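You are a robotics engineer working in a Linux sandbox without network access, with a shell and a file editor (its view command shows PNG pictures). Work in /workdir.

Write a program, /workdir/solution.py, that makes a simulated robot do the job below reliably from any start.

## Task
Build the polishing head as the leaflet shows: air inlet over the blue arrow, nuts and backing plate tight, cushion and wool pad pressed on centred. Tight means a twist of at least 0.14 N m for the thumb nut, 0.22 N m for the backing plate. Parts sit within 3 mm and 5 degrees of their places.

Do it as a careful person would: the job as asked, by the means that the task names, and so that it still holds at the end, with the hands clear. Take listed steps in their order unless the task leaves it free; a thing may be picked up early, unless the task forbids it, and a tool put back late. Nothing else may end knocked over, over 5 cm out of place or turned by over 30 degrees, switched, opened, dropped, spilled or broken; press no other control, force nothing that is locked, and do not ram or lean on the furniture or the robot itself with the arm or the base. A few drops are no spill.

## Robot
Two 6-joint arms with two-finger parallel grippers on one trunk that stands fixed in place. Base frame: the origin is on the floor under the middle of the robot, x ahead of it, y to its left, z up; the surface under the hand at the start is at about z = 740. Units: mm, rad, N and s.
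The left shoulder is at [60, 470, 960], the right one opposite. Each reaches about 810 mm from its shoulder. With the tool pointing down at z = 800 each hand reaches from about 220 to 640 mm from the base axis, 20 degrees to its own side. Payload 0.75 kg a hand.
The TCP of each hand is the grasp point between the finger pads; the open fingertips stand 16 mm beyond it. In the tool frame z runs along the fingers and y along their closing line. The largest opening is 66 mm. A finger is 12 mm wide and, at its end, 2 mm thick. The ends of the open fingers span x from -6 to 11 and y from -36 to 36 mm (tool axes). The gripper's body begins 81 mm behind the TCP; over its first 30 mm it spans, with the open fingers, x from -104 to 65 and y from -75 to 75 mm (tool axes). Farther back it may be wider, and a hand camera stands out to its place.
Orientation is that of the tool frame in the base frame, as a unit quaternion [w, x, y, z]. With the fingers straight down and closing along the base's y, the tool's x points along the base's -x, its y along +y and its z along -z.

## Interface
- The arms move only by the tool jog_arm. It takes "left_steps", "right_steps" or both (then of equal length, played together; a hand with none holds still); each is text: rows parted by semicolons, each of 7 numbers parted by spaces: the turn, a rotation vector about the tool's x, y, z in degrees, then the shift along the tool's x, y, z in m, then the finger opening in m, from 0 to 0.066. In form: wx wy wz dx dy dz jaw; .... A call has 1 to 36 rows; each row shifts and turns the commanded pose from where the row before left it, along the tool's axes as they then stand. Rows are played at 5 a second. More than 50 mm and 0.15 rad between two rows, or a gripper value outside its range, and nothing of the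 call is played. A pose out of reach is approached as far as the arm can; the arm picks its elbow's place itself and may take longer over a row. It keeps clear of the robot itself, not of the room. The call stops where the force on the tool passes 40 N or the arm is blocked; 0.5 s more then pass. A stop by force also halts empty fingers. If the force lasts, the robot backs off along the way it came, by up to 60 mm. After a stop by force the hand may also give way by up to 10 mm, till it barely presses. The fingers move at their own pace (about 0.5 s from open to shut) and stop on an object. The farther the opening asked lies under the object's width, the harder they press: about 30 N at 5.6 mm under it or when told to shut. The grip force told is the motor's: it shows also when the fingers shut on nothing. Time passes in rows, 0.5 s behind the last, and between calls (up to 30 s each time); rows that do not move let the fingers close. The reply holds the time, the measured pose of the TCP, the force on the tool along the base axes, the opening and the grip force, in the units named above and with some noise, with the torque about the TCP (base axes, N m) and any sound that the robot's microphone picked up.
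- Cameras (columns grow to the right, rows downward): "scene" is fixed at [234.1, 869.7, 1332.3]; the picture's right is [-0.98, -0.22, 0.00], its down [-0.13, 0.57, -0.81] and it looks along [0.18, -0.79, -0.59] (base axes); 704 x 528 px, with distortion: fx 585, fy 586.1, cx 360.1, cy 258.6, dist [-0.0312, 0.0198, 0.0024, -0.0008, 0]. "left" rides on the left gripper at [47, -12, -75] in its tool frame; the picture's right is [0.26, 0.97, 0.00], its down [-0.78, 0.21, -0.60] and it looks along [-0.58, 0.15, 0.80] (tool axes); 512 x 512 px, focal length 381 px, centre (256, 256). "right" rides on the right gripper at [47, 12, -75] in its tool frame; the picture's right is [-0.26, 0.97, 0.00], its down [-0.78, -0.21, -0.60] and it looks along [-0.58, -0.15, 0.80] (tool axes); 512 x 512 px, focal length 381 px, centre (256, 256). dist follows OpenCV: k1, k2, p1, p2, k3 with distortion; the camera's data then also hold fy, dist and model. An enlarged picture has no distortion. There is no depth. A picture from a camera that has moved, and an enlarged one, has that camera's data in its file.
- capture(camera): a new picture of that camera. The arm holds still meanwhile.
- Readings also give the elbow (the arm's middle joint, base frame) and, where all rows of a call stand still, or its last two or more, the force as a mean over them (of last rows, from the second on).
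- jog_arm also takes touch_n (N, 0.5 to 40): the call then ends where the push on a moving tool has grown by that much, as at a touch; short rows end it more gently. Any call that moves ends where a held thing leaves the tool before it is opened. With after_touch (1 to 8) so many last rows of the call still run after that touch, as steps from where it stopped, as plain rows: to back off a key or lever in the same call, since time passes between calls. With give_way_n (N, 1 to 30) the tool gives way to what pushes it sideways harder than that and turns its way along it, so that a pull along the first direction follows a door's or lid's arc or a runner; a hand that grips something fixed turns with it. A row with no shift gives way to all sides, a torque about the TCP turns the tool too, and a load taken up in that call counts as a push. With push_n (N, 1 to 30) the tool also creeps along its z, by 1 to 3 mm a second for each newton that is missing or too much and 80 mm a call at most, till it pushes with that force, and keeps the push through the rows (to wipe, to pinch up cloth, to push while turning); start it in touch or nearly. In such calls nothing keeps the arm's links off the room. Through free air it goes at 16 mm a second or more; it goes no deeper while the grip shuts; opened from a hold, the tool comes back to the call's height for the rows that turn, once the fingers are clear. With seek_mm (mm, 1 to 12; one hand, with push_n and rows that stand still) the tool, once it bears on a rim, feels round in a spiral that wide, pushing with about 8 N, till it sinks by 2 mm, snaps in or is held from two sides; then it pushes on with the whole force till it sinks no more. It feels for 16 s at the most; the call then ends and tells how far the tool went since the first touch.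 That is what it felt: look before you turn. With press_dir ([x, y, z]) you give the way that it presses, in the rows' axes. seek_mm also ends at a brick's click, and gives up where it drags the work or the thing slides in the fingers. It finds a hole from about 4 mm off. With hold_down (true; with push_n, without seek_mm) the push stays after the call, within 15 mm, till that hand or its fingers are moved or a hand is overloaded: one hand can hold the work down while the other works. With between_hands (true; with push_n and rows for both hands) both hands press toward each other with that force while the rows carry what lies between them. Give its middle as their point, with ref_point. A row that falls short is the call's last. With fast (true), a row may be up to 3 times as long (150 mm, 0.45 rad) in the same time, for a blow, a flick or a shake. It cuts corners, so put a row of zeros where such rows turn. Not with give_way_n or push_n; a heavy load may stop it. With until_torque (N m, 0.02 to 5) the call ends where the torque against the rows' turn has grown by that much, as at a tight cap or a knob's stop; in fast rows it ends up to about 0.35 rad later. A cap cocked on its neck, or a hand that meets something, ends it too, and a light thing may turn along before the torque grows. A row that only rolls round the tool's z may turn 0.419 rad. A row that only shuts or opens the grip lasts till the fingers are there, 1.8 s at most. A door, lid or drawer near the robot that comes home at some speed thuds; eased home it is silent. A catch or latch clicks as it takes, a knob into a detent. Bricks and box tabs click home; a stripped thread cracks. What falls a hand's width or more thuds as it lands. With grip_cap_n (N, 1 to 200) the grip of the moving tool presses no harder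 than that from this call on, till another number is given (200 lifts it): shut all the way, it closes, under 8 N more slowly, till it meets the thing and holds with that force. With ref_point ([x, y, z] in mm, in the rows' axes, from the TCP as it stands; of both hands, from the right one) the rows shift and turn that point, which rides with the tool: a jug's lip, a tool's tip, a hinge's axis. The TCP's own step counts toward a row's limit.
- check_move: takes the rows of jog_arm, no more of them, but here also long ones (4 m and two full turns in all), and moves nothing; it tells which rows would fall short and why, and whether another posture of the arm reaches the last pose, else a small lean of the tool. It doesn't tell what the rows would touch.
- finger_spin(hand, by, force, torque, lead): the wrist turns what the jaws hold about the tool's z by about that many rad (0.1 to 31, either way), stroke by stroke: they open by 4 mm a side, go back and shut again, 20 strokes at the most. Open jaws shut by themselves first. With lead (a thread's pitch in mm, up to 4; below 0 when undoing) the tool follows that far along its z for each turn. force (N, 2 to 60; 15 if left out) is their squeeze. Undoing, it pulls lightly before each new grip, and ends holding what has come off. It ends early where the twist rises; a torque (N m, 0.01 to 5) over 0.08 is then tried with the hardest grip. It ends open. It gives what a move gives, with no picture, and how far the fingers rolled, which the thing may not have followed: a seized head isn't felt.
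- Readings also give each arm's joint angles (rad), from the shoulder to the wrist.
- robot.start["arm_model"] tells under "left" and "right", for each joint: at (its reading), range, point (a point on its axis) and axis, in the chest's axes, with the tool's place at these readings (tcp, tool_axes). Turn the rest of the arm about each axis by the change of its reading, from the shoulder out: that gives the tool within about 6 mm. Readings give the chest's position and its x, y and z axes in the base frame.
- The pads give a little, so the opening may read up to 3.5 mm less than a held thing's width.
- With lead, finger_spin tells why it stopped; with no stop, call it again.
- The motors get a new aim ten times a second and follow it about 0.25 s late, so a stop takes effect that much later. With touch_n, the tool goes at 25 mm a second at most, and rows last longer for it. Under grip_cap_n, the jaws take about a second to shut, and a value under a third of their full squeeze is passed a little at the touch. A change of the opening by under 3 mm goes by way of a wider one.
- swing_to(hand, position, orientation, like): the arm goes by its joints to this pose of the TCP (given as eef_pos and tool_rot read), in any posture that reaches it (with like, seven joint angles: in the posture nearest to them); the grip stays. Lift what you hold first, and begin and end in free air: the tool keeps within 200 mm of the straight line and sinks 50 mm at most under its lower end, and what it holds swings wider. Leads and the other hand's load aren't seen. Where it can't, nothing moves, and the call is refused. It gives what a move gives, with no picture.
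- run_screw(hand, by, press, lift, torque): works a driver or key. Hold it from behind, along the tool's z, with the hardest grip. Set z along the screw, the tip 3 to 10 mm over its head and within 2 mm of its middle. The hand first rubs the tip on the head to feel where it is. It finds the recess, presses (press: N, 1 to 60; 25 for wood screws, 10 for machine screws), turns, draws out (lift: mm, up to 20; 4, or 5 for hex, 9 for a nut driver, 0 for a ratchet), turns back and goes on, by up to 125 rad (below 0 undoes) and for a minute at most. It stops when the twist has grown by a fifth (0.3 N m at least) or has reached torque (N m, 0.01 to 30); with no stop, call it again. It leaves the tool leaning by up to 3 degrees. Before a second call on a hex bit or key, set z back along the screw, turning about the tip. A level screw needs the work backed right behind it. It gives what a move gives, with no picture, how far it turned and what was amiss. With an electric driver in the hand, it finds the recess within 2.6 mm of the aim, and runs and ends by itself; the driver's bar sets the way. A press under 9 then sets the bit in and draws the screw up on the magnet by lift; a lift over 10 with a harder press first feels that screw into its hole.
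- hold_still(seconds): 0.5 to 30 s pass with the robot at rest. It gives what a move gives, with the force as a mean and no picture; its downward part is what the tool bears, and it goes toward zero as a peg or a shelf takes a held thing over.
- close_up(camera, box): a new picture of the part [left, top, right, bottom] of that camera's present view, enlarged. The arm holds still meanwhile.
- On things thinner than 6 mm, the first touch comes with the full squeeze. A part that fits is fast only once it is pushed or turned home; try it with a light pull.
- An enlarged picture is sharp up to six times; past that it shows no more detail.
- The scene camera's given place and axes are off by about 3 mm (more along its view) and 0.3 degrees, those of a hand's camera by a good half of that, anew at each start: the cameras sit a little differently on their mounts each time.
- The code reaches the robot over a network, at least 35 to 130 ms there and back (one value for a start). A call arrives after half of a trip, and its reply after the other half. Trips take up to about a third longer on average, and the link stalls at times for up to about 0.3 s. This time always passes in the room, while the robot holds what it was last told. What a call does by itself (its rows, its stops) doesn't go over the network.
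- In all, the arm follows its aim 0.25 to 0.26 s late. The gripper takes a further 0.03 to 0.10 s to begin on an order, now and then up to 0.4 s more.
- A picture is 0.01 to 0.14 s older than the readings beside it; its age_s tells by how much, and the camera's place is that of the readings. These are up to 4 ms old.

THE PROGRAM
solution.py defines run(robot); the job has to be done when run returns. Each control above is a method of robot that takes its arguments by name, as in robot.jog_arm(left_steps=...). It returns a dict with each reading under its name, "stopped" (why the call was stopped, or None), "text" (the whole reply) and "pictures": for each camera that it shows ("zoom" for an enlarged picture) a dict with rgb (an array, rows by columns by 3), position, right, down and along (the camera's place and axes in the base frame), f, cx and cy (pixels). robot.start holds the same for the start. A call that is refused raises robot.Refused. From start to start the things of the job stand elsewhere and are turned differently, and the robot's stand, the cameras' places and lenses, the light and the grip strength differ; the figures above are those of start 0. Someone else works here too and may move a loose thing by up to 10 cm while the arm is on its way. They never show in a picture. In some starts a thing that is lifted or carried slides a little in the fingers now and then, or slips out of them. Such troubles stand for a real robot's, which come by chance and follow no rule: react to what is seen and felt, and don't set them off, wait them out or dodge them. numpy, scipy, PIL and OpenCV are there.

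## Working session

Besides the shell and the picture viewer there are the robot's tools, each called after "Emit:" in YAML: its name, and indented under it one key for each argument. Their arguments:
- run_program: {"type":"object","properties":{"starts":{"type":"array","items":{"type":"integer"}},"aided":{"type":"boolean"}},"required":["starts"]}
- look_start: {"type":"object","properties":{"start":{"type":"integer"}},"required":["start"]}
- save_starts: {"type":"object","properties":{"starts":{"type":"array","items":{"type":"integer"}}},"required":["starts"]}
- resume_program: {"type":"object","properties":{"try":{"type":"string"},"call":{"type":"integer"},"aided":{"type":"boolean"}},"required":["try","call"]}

Start 0 reads:
t: 0.0
left_eef_pos: [357.2, 216.4, 1023.7]
left_tool_rot: [-0.005, 0.001, 1.0, 0.005]
left_force: [0.2, 0.2, 0.8]
left_torque: [0.06, 0.0, 0.02]
left_grip_width: 66.1
left_gripper_force: 0.1
left_joint angles: [0.707, 0.119, 0.0, 1.543, 0.0, 1.494, 0.703]
left_elbow: [132.8, 408.4, 1249.6]
right_eef_pos: [347.0, -60.5, 1014.0]
right_tool_rot: [-0.005, -0.003, 1.0, -0.007]
right_force: [0.2, -0.6, 0.0]
right_torque: [0.01, -0.02, -0.02]
right_grip_width: 65.8
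right_gripper_force: 0.0
right_joint angles: [0.958, 0.538, 0.0, 0.944, 0.002, 1.677, 0.953]
right_elbow: [176.6, -302.4, 1186.3]
chest position: [-0.0, 0.2, 959.9]
chest axes: [[1.0, 0.0, 0.0], [0.0, 1.0, 0.0], [0.0, 0.0, 1.0]]
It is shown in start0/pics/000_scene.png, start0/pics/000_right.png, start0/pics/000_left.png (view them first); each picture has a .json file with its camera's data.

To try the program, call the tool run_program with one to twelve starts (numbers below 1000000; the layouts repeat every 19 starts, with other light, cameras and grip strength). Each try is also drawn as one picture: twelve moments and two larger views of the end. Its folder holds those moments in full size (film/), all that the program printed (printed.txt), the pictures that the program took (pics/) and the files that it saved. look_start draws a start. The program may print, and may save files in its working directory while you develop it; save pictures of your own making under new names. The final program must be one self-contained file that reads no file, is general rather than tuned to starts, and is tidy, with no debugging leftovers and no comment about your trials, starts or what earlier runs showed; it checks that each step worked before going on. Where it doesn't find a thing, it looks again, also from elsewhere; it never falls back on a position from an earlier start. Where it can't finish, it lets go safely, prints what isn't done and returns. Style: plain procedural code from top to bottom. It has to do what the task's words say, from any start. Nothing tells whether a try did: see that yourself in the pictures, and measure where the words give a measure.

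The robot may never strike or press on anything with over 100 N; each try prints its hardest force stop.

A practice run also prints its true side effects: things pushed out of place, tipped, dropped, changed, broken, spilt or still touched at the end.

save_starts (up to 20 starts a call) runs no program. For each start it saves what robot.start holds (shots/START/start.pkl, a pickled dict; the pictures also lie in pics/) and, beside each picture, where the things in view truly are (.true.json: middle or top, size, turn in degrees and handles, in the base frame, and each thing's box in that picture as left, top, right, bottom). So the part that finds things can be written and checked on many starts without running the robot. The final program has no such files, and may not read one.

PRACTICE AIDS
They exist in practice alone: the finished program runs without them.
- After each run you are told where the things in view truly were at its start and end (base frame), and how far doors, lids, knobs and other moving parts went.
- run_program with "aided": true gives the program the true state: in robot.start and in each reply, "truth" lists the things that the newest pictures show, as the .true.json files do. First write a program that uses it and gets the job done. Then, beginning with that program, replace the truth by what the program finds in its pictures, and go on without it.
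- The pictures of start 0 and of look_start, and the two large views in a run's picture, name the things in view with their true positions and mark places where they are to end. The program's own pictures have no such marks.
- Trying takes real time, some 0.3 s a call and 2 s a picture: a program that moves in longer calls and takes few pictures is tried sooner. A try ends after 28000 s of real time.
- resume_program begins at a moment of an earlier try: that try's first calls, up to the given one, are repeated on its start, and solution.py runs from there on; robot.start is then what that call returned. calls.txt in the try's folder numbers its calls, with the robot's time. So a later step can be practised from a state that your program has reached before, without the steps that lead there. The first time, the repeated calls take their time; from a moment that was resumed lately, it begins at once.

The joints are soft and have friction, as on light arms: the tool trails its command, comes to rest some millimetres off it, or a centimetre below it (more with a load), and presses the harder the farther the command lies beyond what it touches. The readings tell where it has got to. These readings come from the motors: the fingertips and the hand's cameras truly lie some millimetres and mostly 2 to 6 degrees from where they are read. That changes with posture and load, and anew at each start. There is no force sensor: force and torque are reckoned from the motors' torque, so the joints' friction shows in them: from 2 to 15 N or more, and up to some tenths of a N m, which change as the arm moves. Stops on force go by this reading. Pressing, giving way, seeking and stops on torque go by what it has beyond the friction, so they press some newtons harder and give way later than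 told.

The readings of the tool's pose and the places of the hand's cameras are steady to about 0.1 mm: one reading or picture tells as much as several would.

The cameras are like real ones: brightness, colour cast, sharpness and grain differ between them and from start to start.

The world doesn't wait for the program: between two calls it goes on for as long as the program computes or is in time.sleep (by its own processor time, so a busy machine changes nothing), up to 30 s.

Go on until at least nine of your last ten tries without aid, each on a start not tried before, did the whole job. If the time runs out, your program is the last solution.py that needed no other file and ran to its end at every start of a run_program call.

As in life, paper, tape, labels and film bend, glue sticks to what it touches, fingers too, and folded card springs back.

```bash
cd /workdir; ls -laR . | head -50; cat start0/pics/*.json; nproc; free -g; python3 -c "import cv2, scipy, numpy; print(cv2.__version__, scipy.__version__, numpy.__version__)"
```

```text
.:
total 16
drwxr-xr-x  4 agent agent 4096 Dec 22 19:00 .
drwxr-xr-x 22 root  root  4096 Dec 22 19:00 ..
drwxr-xr-x  2 agent agent 4096 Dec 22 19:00 pics
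drwxr-xr-x  3 agent agent 4096 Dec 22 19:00 start0

./pics:
total 8
drwxr-xr-x 2 agent agent 4096 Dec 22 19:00 .
drwxr-xr-x 4 agent agent 4096 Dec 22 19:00 ..

./start0:
total 12
drwxr-xr-x 3 agent agent 4096 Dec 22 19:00 .
drwxr-xr-x 4 agent agent 4096 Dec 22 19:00 ..
drwxr-xr-x 2 agent agent 4096 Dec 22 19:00 pics

./start0/pics:
total 1024
drwxr-xr-x 2 agent agent   4096 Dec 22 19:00 .
drwxr-xr-x 3 agent agent   4096 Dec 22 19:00 ..
-rw-r--r-- 1 agent agent    196 Jan  1  1970 000_left.json
-rw-r--r-- 1 agent agent 311785 Jan  1  1970 000_left.png
-rw-r--r-- 1 agent agent    194 Jan  1  1970 000_right.json
-rw-r--r-- 1 agent agent 274651 Jan  1  1970 000_right.png
-rw-r--r-- 1 agent agent    276 Jan  1  1970 000_scene.json
-rw-r--r-- 1 agent agent 433386 Jan  1  1970 000_scene.png
{"position": [311.1, 203.8, 1099.2], "right": [-0.2542, 0.9671, 0.0119], "down": [0.7822, 0.1983, 0.5907], "along": [0.5689, 0.1594, -0.8068], "f": 381.2, "cx": 256.0, "cy": 256.0, "age_s": 0.118}{"position": [299.9, -47.5, 1089.2], "right": [0.2498, 0.9681, -0.0161], "down": [0.784, -0.1925, 0.5903], "along": [0.5684, -0.16, -0.807], "f": 381.2, "cx": 256.0, "cy": 256.0, "age_s": 0.106}{"position": [234.1, 869.7, 1332.3], "right": [-0.9758, -0.2188, 0.0], "down": [-0.1284, 0.5726, -0.8097], "along": [0.1772, -0.7901, -0.5868], "f": 585.0, "cx": 360.1, "cy": 258.6, "fy": 586.1, "dist": [-0.0312, 0.0198, 0.0024, -0.0008, 0], "model": "radial", "age_s": 0.137}2
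               total        used        free      shared  buff/cache   available
Mem:               3           0           3           0           0           3
Swap:              0           0           0
4.12.0 1.16.1 2.3.5
```

View /workdir/start0/pics/000_scene.png

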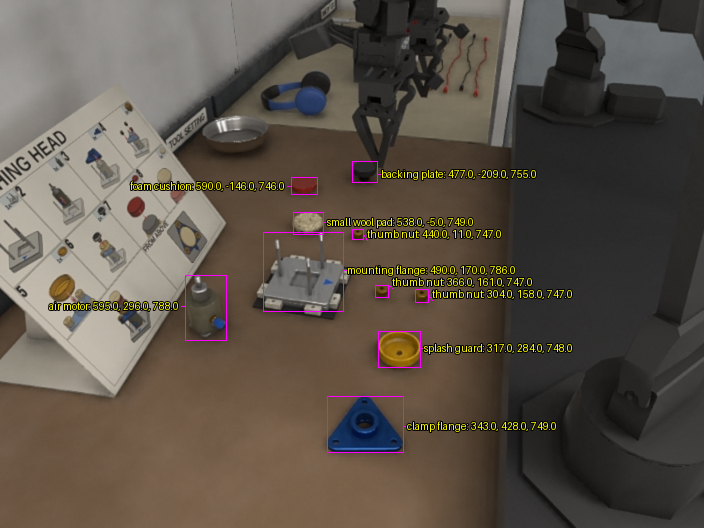

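View /workdir/start0/pics/000_right.png

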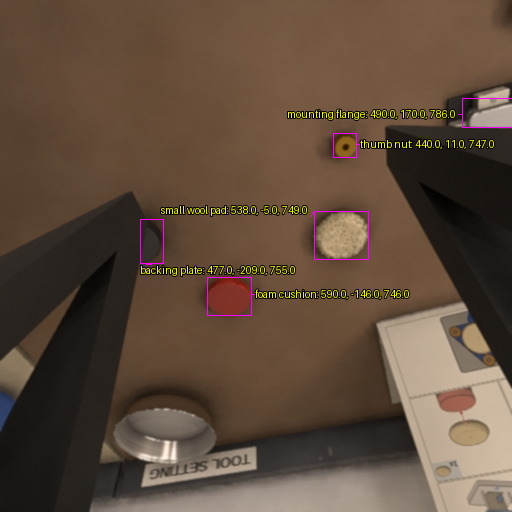

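View /workdir/start0/pics/000_left.png

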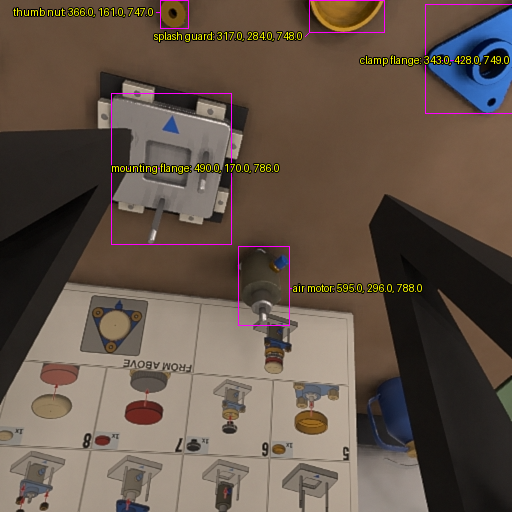

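Emit:
save_starts:
  starts: [0,1,2,3,4,5,6,7,8,9,10,11,12,13,14,15,16,17,18]

```text
shots/0: start.pkl, pics/000_scene.true.json, pics/000_right.true.json, pics/000_left.true.json
shots/1: start.pkl, pics/000_scene.true.json, pics/000_right.true.json, pics/000_left.true.json
shots/2: start.pkl, pics/000_scene.true.json, pics/000_right.true.json, pics/000_left.true.json
shots/3: start.pkl, pics/000_scene.true.json, pics/000_right.true.json, pics/000_left.true.json
shots/4: start.pkl, pics/000_scene.true.json, pics/000_right.true.json, pics/000_left.true.json
shots/5: start.pkl, pics/000_scene.true.json, pics/000_right.true.json, pics/000_left.true.json
shots/6: start.pkl, pics/000_scene.true.json, pics/000_right.true.json, pics/000_left.true.json
shots/7: start.pkl, pics/000_scene.true.json, pics/000_right.true.json, pics/000_left.true.json
shots/8: start.pkl, pics/000_scene.true.json, pics/000_right.true.json, pics/000_left.true.json
shots/9: start.pkl, pics/000_scene.true.json, pics/000_right.true.json, pics/000_left.true.json
shots/10: start.pkl, pics/000_scene.true.json, pics/000_right.true.json, pics/000_left.true.json
shots/11: start.pkl, pics/000_scene.true.json, pics/000_right.true.json, pics/000_left.true.json
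shots/12: start.pkl, pics/000_scene.true.json, pics/000_right.true.json, pics/000_left.true.json
shots/13: start.pkl, pics/000_scene.true.json, pics/000_right.true.json, pics/000_left.true.json
shots/14: start.pkl, pics/000_scene.true.json, pics/000_right.true.json, pics/000_left.true.json
shots/15: start.pkl, pics/000_scene.true.json, pics/000_right.true.json, pics/000_left.true.json
shots/16: start.pkl, pics/000_scene.true.json, pics/000_right.true.json, pics/000_left.true.json
shots/17: start.pkl, pics/000_scene.true.json, pics/000_right.true.json, pics/000_left.true.json
shots/18: start.pkl, pics/000_scene.true.json, pics/000_right.true.json, pics/000_left.true.json
```

```bash
cd /workdir; cat > solution.py <<'E'
import numpy as np, pickle
from PIL import Image
def run(robot):
    print(robot.start.keys())
    print(robot.start['arm_model'])
    print(robot.start['text'])
    print(robot.start.get('truth'))
    print([m for m in dir(robot)])
    for i,(c,b) in enumerate([('scene',[0,80,240,400]),('scene',[0,150,130,300]),('scene',[70,90,200,230]),('scene',[30,220,170,360]),('scene',[110,150,230,290]),
        ('left',[0,280,180,460]),('left',[170,280,360,470]),('left',[0,400,180,512]),('left',[170,400,360,512]),('left',[80,60,260,250]),('left',[210,230,320,340]),
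        ('scene',[245,220,365,330]),('scene',[160,260,250,350]),('scene',[320,385,410,465]),('scene',[360,270,450,380]),('scene',[280,150,390,250])]):
        r=robot.close_up(camera=c,box=b)
        print(i,{k:v for k,v in r['pictures']['zoom'].items() if k!='rgb'}, r['pictures']['zoom']['rgb'].shape, r['pictures'].keys())
    print(r['text'])
E
```

```text
(no output)
```

Emit:
run_program:
  starts: [0]
  aided: true

```text
start 0: the program ran to its end; ended at 2 s after 16 calls; force stops 0; side effects: none; picture: runs/002_start0/film.png
truly, at the start (base frame, mm): air motor middle [595.0, 296.0, 788.0], turned -120.0 degrees; clamp flange middle [343.0, 428.0, 749.0], turned -47.0 degrees; splash guard middle [317.0, 284.0, 748.0], turned 69.0 degrees; thumb nut middle [366.0, 161.0, 747.0], turned 175.0 degrees; thumb nut middle [440.0, 11.0, 747.0], turned 155.0 degrees; thumb nut middle [304.0, 158.0, 747.0], turned -136.0 degrees; backing plate middle [477.0, -209.0, 755.0], turned -76.0 degrees; foam cushion middle [590.0, -146.0, 746.0], turned -163.0 degrees; small wool pad middle [538.0, -5.0, 749.0], turned 167.0 degrees; mounting flange middle [490.0, 170.0, 786.0], turned -90.0 degrees
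truly, at the end (base frame, mm): air motor middle [595.0, 296.0, 788.0], turned -120.0 degrees; clamp flange middle [343.0, 428.0, 749.0], turned -47.0 degrees; splash guard middle [317.0, 284.0, 748.0], turned 69.0 degrees; thumb nut middle [366.0, 161.0, 747.0], turned 175.0 degrees; thumb nut middle [440.0, 11.0, 747.0], turned 155.0 degrees; thumb nut middle [304.0, 158.0, 747.0], turned -136.0 degrees; backing plate middle [477.0, -209.0, 755.0], turned -76.0 degrees; foam cushion middle [590.0, -146.0, 746.0], turned -163.0 degrees; small wool pad middle [538.0, -5.0, 749.0], turned 167.0 degrees; mounting flange middle [490.0, 170.0, 786.0], turned -90.0 degrees
ict_keys(['zoom'])
7 {'position': array([ 311. ,  203.6, 1099.3]), 'right': array([-0.2544,  0.967 ,  0.0111]), 'down': array([0.7826, 0.199 , 0.5899]), 'along': array([ 0.5683,  0.1587, -0.8074]), 'f': 1084.2, 'cx': 728.2, 'cy': -216.2, 'age_s': 0.117} (512, 512, 3) dict_keys(['zoom'])
8 {'position': array([ 311. ,  203.6, 1099.3]), 'right': array([-0.2544,  0.967 ,  0.0111]), 'down': array([0.7826, 0.199 , 0.5899]), 'along': array([ 0.5683,  0.1587, -0.8074]), 'f': 1027.2, 'cx': 231.7, 'cy': -177.9, 'age_s': 0.137} (512, 512, 3) dict_keys(['zoom'])
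9 {'position': array([ 311. ,  203.6, 1099.3]), 'right': array([-0.2544,  0.967 ,  0.0111]), 'down': array([0.7826, 0.1991, 0.5899]), 'along': array([ 0.5683,  0.1587, -0.8074]), 'f': 1027.2, 'cx': 487.7, 'cy': 528.2, 'age_s': 0.11} (512, 512, 3) dict_keys(['zoom'])
10 {'position': array([ 311. ,  203.6, 1099.3]), 'right': array([-0.2544,  0.967 ,  0.0111]), 'down': array([0.7826, 0.1991, 0.5899]), 'along': array([ 0.5683,  0.1587, -0.8074]), 'f': 1774.2, 'cx': 214.1, 'cy': 121.0, 'age_s': 0.107} (512, 512, 3) dict_keys(['zoom'])
11 {'position': array([ 234.1,  869.7, 1332.3]), 'right': array([-0.9758, -0.2188,  0.    ]), 'down': array([-0.1284,  0.5726, -0.8097]), 'along': array([ 0.1772, -0.7901, -0.5868]), 'f': 2795.6, 'cx': 615.5, 'cy': 184.4, 'age_s': 0.123} (525, 704, 3) dict_keys(['zoom'])
12 {'position': array([ 234.1,  869.7, 1332.3]), 'right': array([-0.9758, -0.2188,  0.    ]), 'down': array([-0.1284,  0.5726, -0.8097]), 'along': array([ 0.1772, -0.7901, -0.5868]), 'f': 3409.1, 'cx': 1257.4, 'cy': -7.4, 'age_s': 0.107} (525, 704, 3) dict_keys(['zoom'])
13 {'position': array([ 234.1,  869.7, 1332.3]), 'right': array([-0.9758, -0.2188,  0.    ]), 'down': array([-0.1284,  0.5726, -0.8097]), 'along': array([ 0.1772, -0.7901, -0.5868]), 'f': 3831.3, 'cx': 319.1, 'cy': -826.3, 'age_s': 0.137} (525, 704, 3) dict_keys(['zoom'])
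14 {'position': array([ 234.1,  869.7, 1332.3]), 'right': array([-0.9758, -0.2188,  0.    ]), 'down': array([-0.1284,  0.5726, -0.8097]), 'along': array([ 0.1772, -0.7901, -0.5868]), 'f': 2793.5, 'cx': 137.1, 'cy': -54.3, 'age_s': 0.134} (525, 704, 3) dict_keys(['zoom'])
15 {'position': array([ 234.1,  869.7, 1332.3]), 'right': array([-0.9758, -0.2188,  0.    ]), 'down': array([-0.1284,  0.5726, -0.8097]), 'along': array([ 0.1772, -0.7901, -0.5868]), 'f': 3065.6, 'cx': 483.7, 'cy': 569.7, 'age_s': 0.107} (525, 704, 3) dict_keys(['zoom'])
5.24 times; it has an f, cx and cy of its own
```

```bash
cd /workdir; ls runs/002_start0 runs/002_start0/*/; cat runs/002_start0/printed.txt | cut -c1-3000| head -30; cat shots/0/pics/000_scene.true.json
```

```text
runs/002_start0:
calls.txt
film
film.png
pics
printed.txt
solution.py

runs/002_start0/film/:
00_0s.png
01_0s.png
02_0s.png
03_0s.png
04_0s.png
05_0s.png
06_2s.png
07_2s.png
08_2s.png
09_2s.png
10_2s.png
11_2s.png

runs/002_start0/pics/:
000_left.json
000_left.png
000_right.json
000_right.png
000_scene.json
000_scene.png
001_zoom.json
001_zoom.png
002_zoom.json
002_zoom.png
003_zoom.json
003_zoom.png
004_zoom.json
004_zoom.png
005_zoom.json
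005_zoom.png
006_zoom.json
006_zoom.png
007_zoom.json
007_zoom.png
008_zoom.json
008_zoom.png
009_zoom.json
009_zoom.png
010_zoom.json
010_zoom.png
011_zoom.json
011_zoom.png
012_zoom.json
012_zoom.png
013_zoom.json
013_zoom.png
014_zoom.json
014_zoom.png
015_zoom.json
015_zoom.png
016_zoom.json
016_zoom.png
dict_keys(['stopped', 'text', 't', 'left_eef_pos', 'left_tool_rot', 'left_force', 'left_torque', 'left_grip_width', 'left_gripper_force', 'left_joint angles', 'left_elbow', 'right_eef_pos', 'right_tool_rot', 'right_force', 'right_torque', 'right_grip_width', 'right_gripper_force', 'right_joint angles', 'right_elbow', 'chest position', 'chest axes', 'truth', 'pictures', 'arm_model'])
{'left': {'at': [0.70633, 0.11938, 0.0, 1.54217, -0.00052, 1.49435, 0.70302], 'range': [[-3.05433, 3.05433], [-1.81514, 1.22173], [0.0, 0.0], [0.03491, 3.10669], [-3.05433, 3.05433], [-1.8326, 2.19911], [-3.05433, 3.05433]], 'point': [[60.0, 470.0, -48.0], [60.0, 470.0, 0.0], [60.0, 470.0, 0.0], [132.2, 408.4, 290.8], [283.7, 279.2, 272.6], [359.4, 214.5, 263.6], [358.3, 215.5, 158.8]], 'axis': [[0.0, 0.0, -1.0], [0.649, 0.7608, 0.0], [0.0, 0.0, 0.0], [0.649, 0.7608, 0.0], [-0.7576, 0.6464, 0.0907], [0.6491, 0.7607, 0.0005], [0.0106, -0.0097, 0.9999]], 'slides': [False, False, False, False, False, False, False], 'tcp': [357.4, 216.5, 63.8], 'tool_axes': [[-0.9999, 0.0025, 0.0098], [0.0026, 1.0, 0.0097], [-0.0098, 0.0097, -0.9999]]}, 'right': {'at': [0.95888, 0.53791, 0.0, 0.94457, 0.00227, 1.67691, 0.95243], 'range': [[-3.05433, 3.05433], [-1.81514, 1.22173], [0.0, 0.0], [0.03491, 3.10669], [-3.05433, 3.05433], [-1.8326, 2.19911], [-3.05433, 3.05433]], 'point': [[60.0, -470.0, -48.0], [60.0, -470.0, 0.0], [60.0, -470.0, 0.0], [177.7, -302.3, 227.1], [292.1, -139.3, 244.8], [349.3, -57.7,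 253.6], [348.1, -59.1, 148.8]], 'axis': [[0.0, 0.0, 1.0], [-0.8186, 0.5744, 0.0], [0.0, 0.0, 0.0], [-0.8186, 0.5744, 0.0], [0.5722, 0.8154, 0.0881], [-0.8187, 0.5743, 0.0022], [-0.012, -0.0133, -0.9998]], 'slides': [False, False, False, False, False, False, False], 'tcp': [347.0, -60.4, 53.9], 'tool_axes': [[-0.9999, -0.0057, 0.0113], [-0.0059, 0.9999, -0.0132], [-0.0112, -0.0133, -0.9998]]}}
t: 0.0
left_eef_pos: [357.2, 216.4, 1023.7]
left_tool_rot: [-0.005, 0.001, 1.0, 0.005]
left_force: [0.2, 0.2, 0.8]
left_torque: [0.06, 0.0, 0.02]
left_grip_width: 66.1
left_gripper_force: 0.1
left_joint angles: [0.707, 0.119, 0.0, 1.543, 0.0, 1.494, 0.703]
left_elbow: [132.8, 408.4, 1249.6]
right_eef_pos: [347.0, -60.5, 1014.0]
right_tool_rot: [-0.005, -0.003, 1.0, -0.007]
right_force: [0.2, -0.6, 0.0]
right_torque: [0.01, -0.02, -0.02]
right_grip_width: 65.8
right_gripper_force: 0.0
right_joint angles: [0.958, 0.538, 0.0, 0.944, 0.002, 1.677, 0.953]
right_elbow: [176.6, -302.4, 1186.3]
chest position: [-0.0, 0.2, 959.9]
chest axes: [[1.0, 0.0, 0.0], [0.0, 1.0, 0.0], [0.0, 0.0, 1.0]]
[{'name': 'air motor', 'centre': [595.0, 296.0, 788.0], 'size': [45.0, 62.0, 97.0], 'yaw': -120.0, 'tilt': 0, 'foot_top_z': [740.0, 837.0]}, {'name': 'clamp flange', 'centre': [343.0, 428.0, 749.0], 'size': [90.0, 81.0, 19.0], 'yaw': -47.0, 'tilt': 0, 'foot_top_z': [740.0, 759.0]}, {'name': 'splash guard', 'centre': [317.0, 284.0, 748.0], 'size': [58.0, 58.0, 17.0], 'yaw': 69.0, 'tilt': 0, 'foot_top_z': [740.0, 757.0]}, {'name': 'thumb nut', 'centre': [366.0, 161.0, 747.0], 'size': [20.0, 19.0, 14.0], 'yaw': 175.0, 'tilt': 0, 'foot_top_z': [740.0, 754.0]}, {'name': 'thumb nut', 'centre': [440.0, 11.0, 747.0], 'size': [20.0, 19.0, 14.0], 'yaw': 155.0, 'tilt': 0, 'foot_top_z': [740.0, 754.0]}, {'name': 'thumb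 nut', 'centre': [304.0, 158.0, 747.0], 'size': [20.0, 19.0, 14.0], 'yaw': -136.0, 'tilt': 0, 'foot_top_z': [740.0, 754.0]}, {'name': 'backing plate', 'centre': [477.0, -209.0, 755.0], 'size': [52.0, 52.0, 30.0], 'yaw': -76.0, 'tilt': 0, 'foot_top_z': [740.0, 770.0]}, {'name': 'foam cushion', 'centre': [590.0, -146.0, 746.0], 'size': [52.0, 52.0, 12.0], 'yaw': -163.0, 'tilt': 0, 'foot_top_z': [740.0, 752.0]}, {'name': 'small wool pad', 'centre': [538.0, -5.0, 749.0], 'size': [58.0, 58.0, 18.0], 'yaw': 167.0, 'tilt': 0, 'foot_top_z': [740.0, 758.0]}, {'name': 'mounting flange', 'centre': [490.0, 170.0, 786.0], 'size': [104.0, 104.0, 83.0], 'yaw': -90.0, 'tilt': 0, 'foot_top_z': [744.0, 827.0]}]
['Refused', '__class__', '__delattr__', '__dict__', '__dir__', '__doc__', '__eq__', '__firstlineno__', '__format__', '__ge__', '__getattr__', '__getattribute__', '__getstate__', '__gt__', '__hash__', '__init__', '__init_subclass__', '__le__', '__lt__', '__module__', '__ne__', '__new__', '__reduce__', '__reduce_ex__', '__repr__', '__setattr__', '__sizeof__', '__static_attributes__', '__str__', '__subclasshook__', '__weakref__', '_answer', '_n', 'start']
0 {'position': array([ 234.1,  869.7, 1332.3]), 'right': array([-0.9758, -0.2188,  0.    ]), 'down': array([-0.1284,  0.5726, -0.8097]), 'along': array([ 0.1772, -0.7901, -0.5868]), 'f': 951.8, 'cx': 596.9, 'cy': 294.3, 'age_s': 0.137} (525, 704, 3) dict_keys(['zoom'])
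1 {'position': array([ 234.1,  869.7, 1332.3]), 'right': array([-0.9758, -0.2188,  0.    ]), 'down': array([-0.1284,  0.5726, -0.8097]), 'along': array([ 0.1772, -0.7901, -0.5868]), 'f': 2028.6, 'cx': 1272.1, 'cy': 381.6, 'age_s': 0.134} (525, 704, 3) dict_keys(['zoom'])
2 {'position': array([ 234.1,  869.7, 1332.3]), 'right': array([-0.9758, -0.2188,  0.    ]), 'down': array([-0.1284,  0.5726, -0.8097]), 'along': array([ 0.1772, -0.7901, -0.5868]), 'f': 2168.3, 'cx': 1191.3, 'cy': 631.0, 'age_s': 0.131} (525, 704, 3) dict_keys(['zoom'])
3 {'position': array([ 234.1,  869.7, 1332.3]), 'right': array([-0.9758, -0.2188,  0.    ]), 'down': array([-0.1284,  0.5726, -0.8097]), 'along': array([ 0.1772, -0.7901, -0.5868]), 'f': 2182.5, 'cx': 1327.5, 'cy': 146.5, 'age_s': 0.128} (525, 704, 3) dict_keys(['zoom'])
4 {'position': array([ 234.1,  869.7, 1332.3]), 'right': array([-0.9758, -0.2188,  0.    ]), 'down': array([-0.1284,  0.5726, -0.8097]), 'along': array([ 0.1772, -0.7901, -0.5868]), 'f': 2182.5, 'cx': 1064.1, 'cy': 408.1, 'age_s': 0.135} (525, 704, 3) dict_keys(['zoom'])
5 {'position': array([ 311. ,  203.6, 1099.3]), 'right': array([-0.2543,  0.967 ,  0.0112]), 'down': array([0.7826, 0.199 , 0.5899]), 'along': array([ 0.5683,  0.1587, -0.8074]), 'f': 1084.2, 'cx': 728.2, 'cy': -68.3, 'age_s': 0.123} (512, 512, 3) dict_keys(['zoom'])
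6 {'position': array([ 311. ,  203.6, 1099.3]), 'right': array([-0.2543,  0.967 ,  0.0111]), 'down': array([0.7826, 0.199 , 0.5899]), 'along': array([ 0.5683,  0.1587, -0.8074]), 'f': 1027.2, 'cx': 231.7, 'cy': -64.7, 'age_s': 0.12} (512, 512, 3) dict_keys(['zoom'])
{"time_s": 0.0, "things": [{"name": "air motor", "centre": [595.0, 296.0, 788.0], "size": [45.0, 62.0, 97.0], "yaw": -120.0, "tilt": 0, "foot_top_z": [740.0, 837.0], "box": [185, 275, 226, 340]}, {"name": "clamp flange", "centre": [343.0, 428.0, 749.0], "size": [90.0, 81.0, 19.0], "yaw": -47.0, "tilt": 0, "foot_top_z": [740.0, 759.0], "box": [327, 396, 403, 452]}, {"name": "splash guard", "centre": [317.0, 284.0, 748.0], "size": [58.0, 58.0, 17.0], "yaw": 69.0, "tilt": 0, "foot_top_z": [740.0, 757.0], "box": [378, 331, 420, 367]}, {"name": "thumb nut", "centre": [366.0, 161.0, 747.0], "size": [20.0, 19.0, 14.0], "yaw": 175.0, "tilt": 0, "foot_top_z": [740.0, 754.0], "box": [375, 285, 388, 297]}, {"name": "thumb nut", "centre": [440.0, 11.0, 747.0], "size": [20.0, 19.0, 14.0], "yaw": 155.0, "tilt": 0, "foot_top_z": [740.0, 754.0], "box": [352, 229, 363, 239]}, {"name": "thumb nut", "centre": [304.0, 158.0, 747.0], "size": [20.0, 19.0, 14.0], "yaw": -136.0, "tilt": 0, "foot_top_z": [740.0, 754.0], "box": [415, 289, 428, 302]}, {"name": "backing plate", "centre": [477.0, -209.0, 755.0], "size": [52.0, 52.0, 30.0], "yaw": -76.0, "tilt": 0, "foot_top_z": [740.0, 770.0], "box": [352, 161, 377, 182]}, {"name": "foam cushion", "centre": [590.0, -146.0, 746.0], "size": [52.0, 52.0, 12.0], "yaw": -163.0, "tilt": 0, "foot_top_z": [740.0, 752.0], "box": [291, 177, 317, 194]}, {"name": "small wool pad", "centre": [538.0, -5.0, 749.0], "size": [58.0, 58.0, 18.0], "yaw": 167.0, "tilt": 0, "foot_top_z": [740.0, 758.0], "box":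 [293, 212, 323, 234]}, {"name": "mounting flange", "centre": [490.0, 170.0, 786.0], "size": [104.0, 104.0, 83.0], "yaw": -90.0, "tilt": 0, "foot_top_z": [744.0, 827.0], "box": [263, 232, 343, 311]}]}
```

View /workdir/runs/002_start0/pics/001_zoom.png

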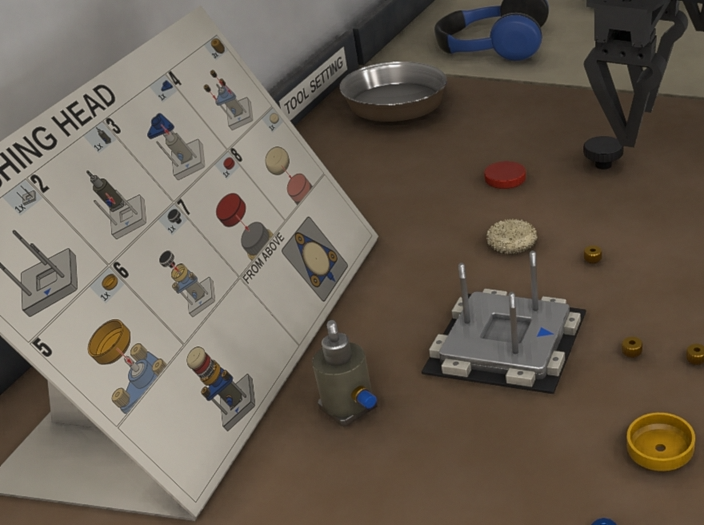

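```bash
cd /workdir; mkdir -p tools; cat > tools/mont.py <<'E'
import sys, cv2, numpy as np
def mont(files,out,cols=3,size=512,rot=False,label=True):
    ims=[]
    for f in files:
        im=cv2.imread(f) if isinstance(f,str) else f
        if rot: im=im[::-1,::-1]
        s=size/max(im.shape[:2]); im=cv2.resize(im,None,fx=s,fy=s,interpolation=cv2.INTER_AREA if s<1 else cv2.INTER_CUBIC)
        c=np.zeros((size,size,3),np.uint8); c[:im.shape[0],:im.shape[1]]=im[:size,:size]
        if label and isinstance(f,str): cv2.putText(c,'/'.join(f.split('/')[-3:]).replace('/pics','').replace('.png',''),(3,12),0,0.4,(0,255,255),1)
        ims.append(c[:im.shape[0]] )
    h=max(i.shape[0] for i in ims)
    ims=[np.pad(i,((0,h-i.shape[0]),(0,0),(0,0))) for i in ims]
    while len(ims)%cols: ims.append(np.zeros_like(ims[0]))
    cv2.imwrite(out,np.vstack([np.hstack(ims[i:i+cols]) for i in range(0,len(ims),cols)]))
if __name__=='__main__':
    a=sys.argv[1:]
    rot='-r' in a
    a=[x for x in a if x!='-r']
    mont(a[3:],a[0],int(a[1]),int(a[2]),rot)
E
P=runs/002_start0/pics; python3 tools/mont.py /tmp/a.png 2 704 $P/00[2-5]_zoom.png; python3 tools/mont.py -r /tmp/b.png 2 600 $P/009_zoom.png $P/008_zoom.png $P/007_zoom.png $P/006_zoom.png;  python3 tools/mont.py /tmp/c.png 3 520 $P/01[0-6]_zoom.png
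```

```text
(no output)
```

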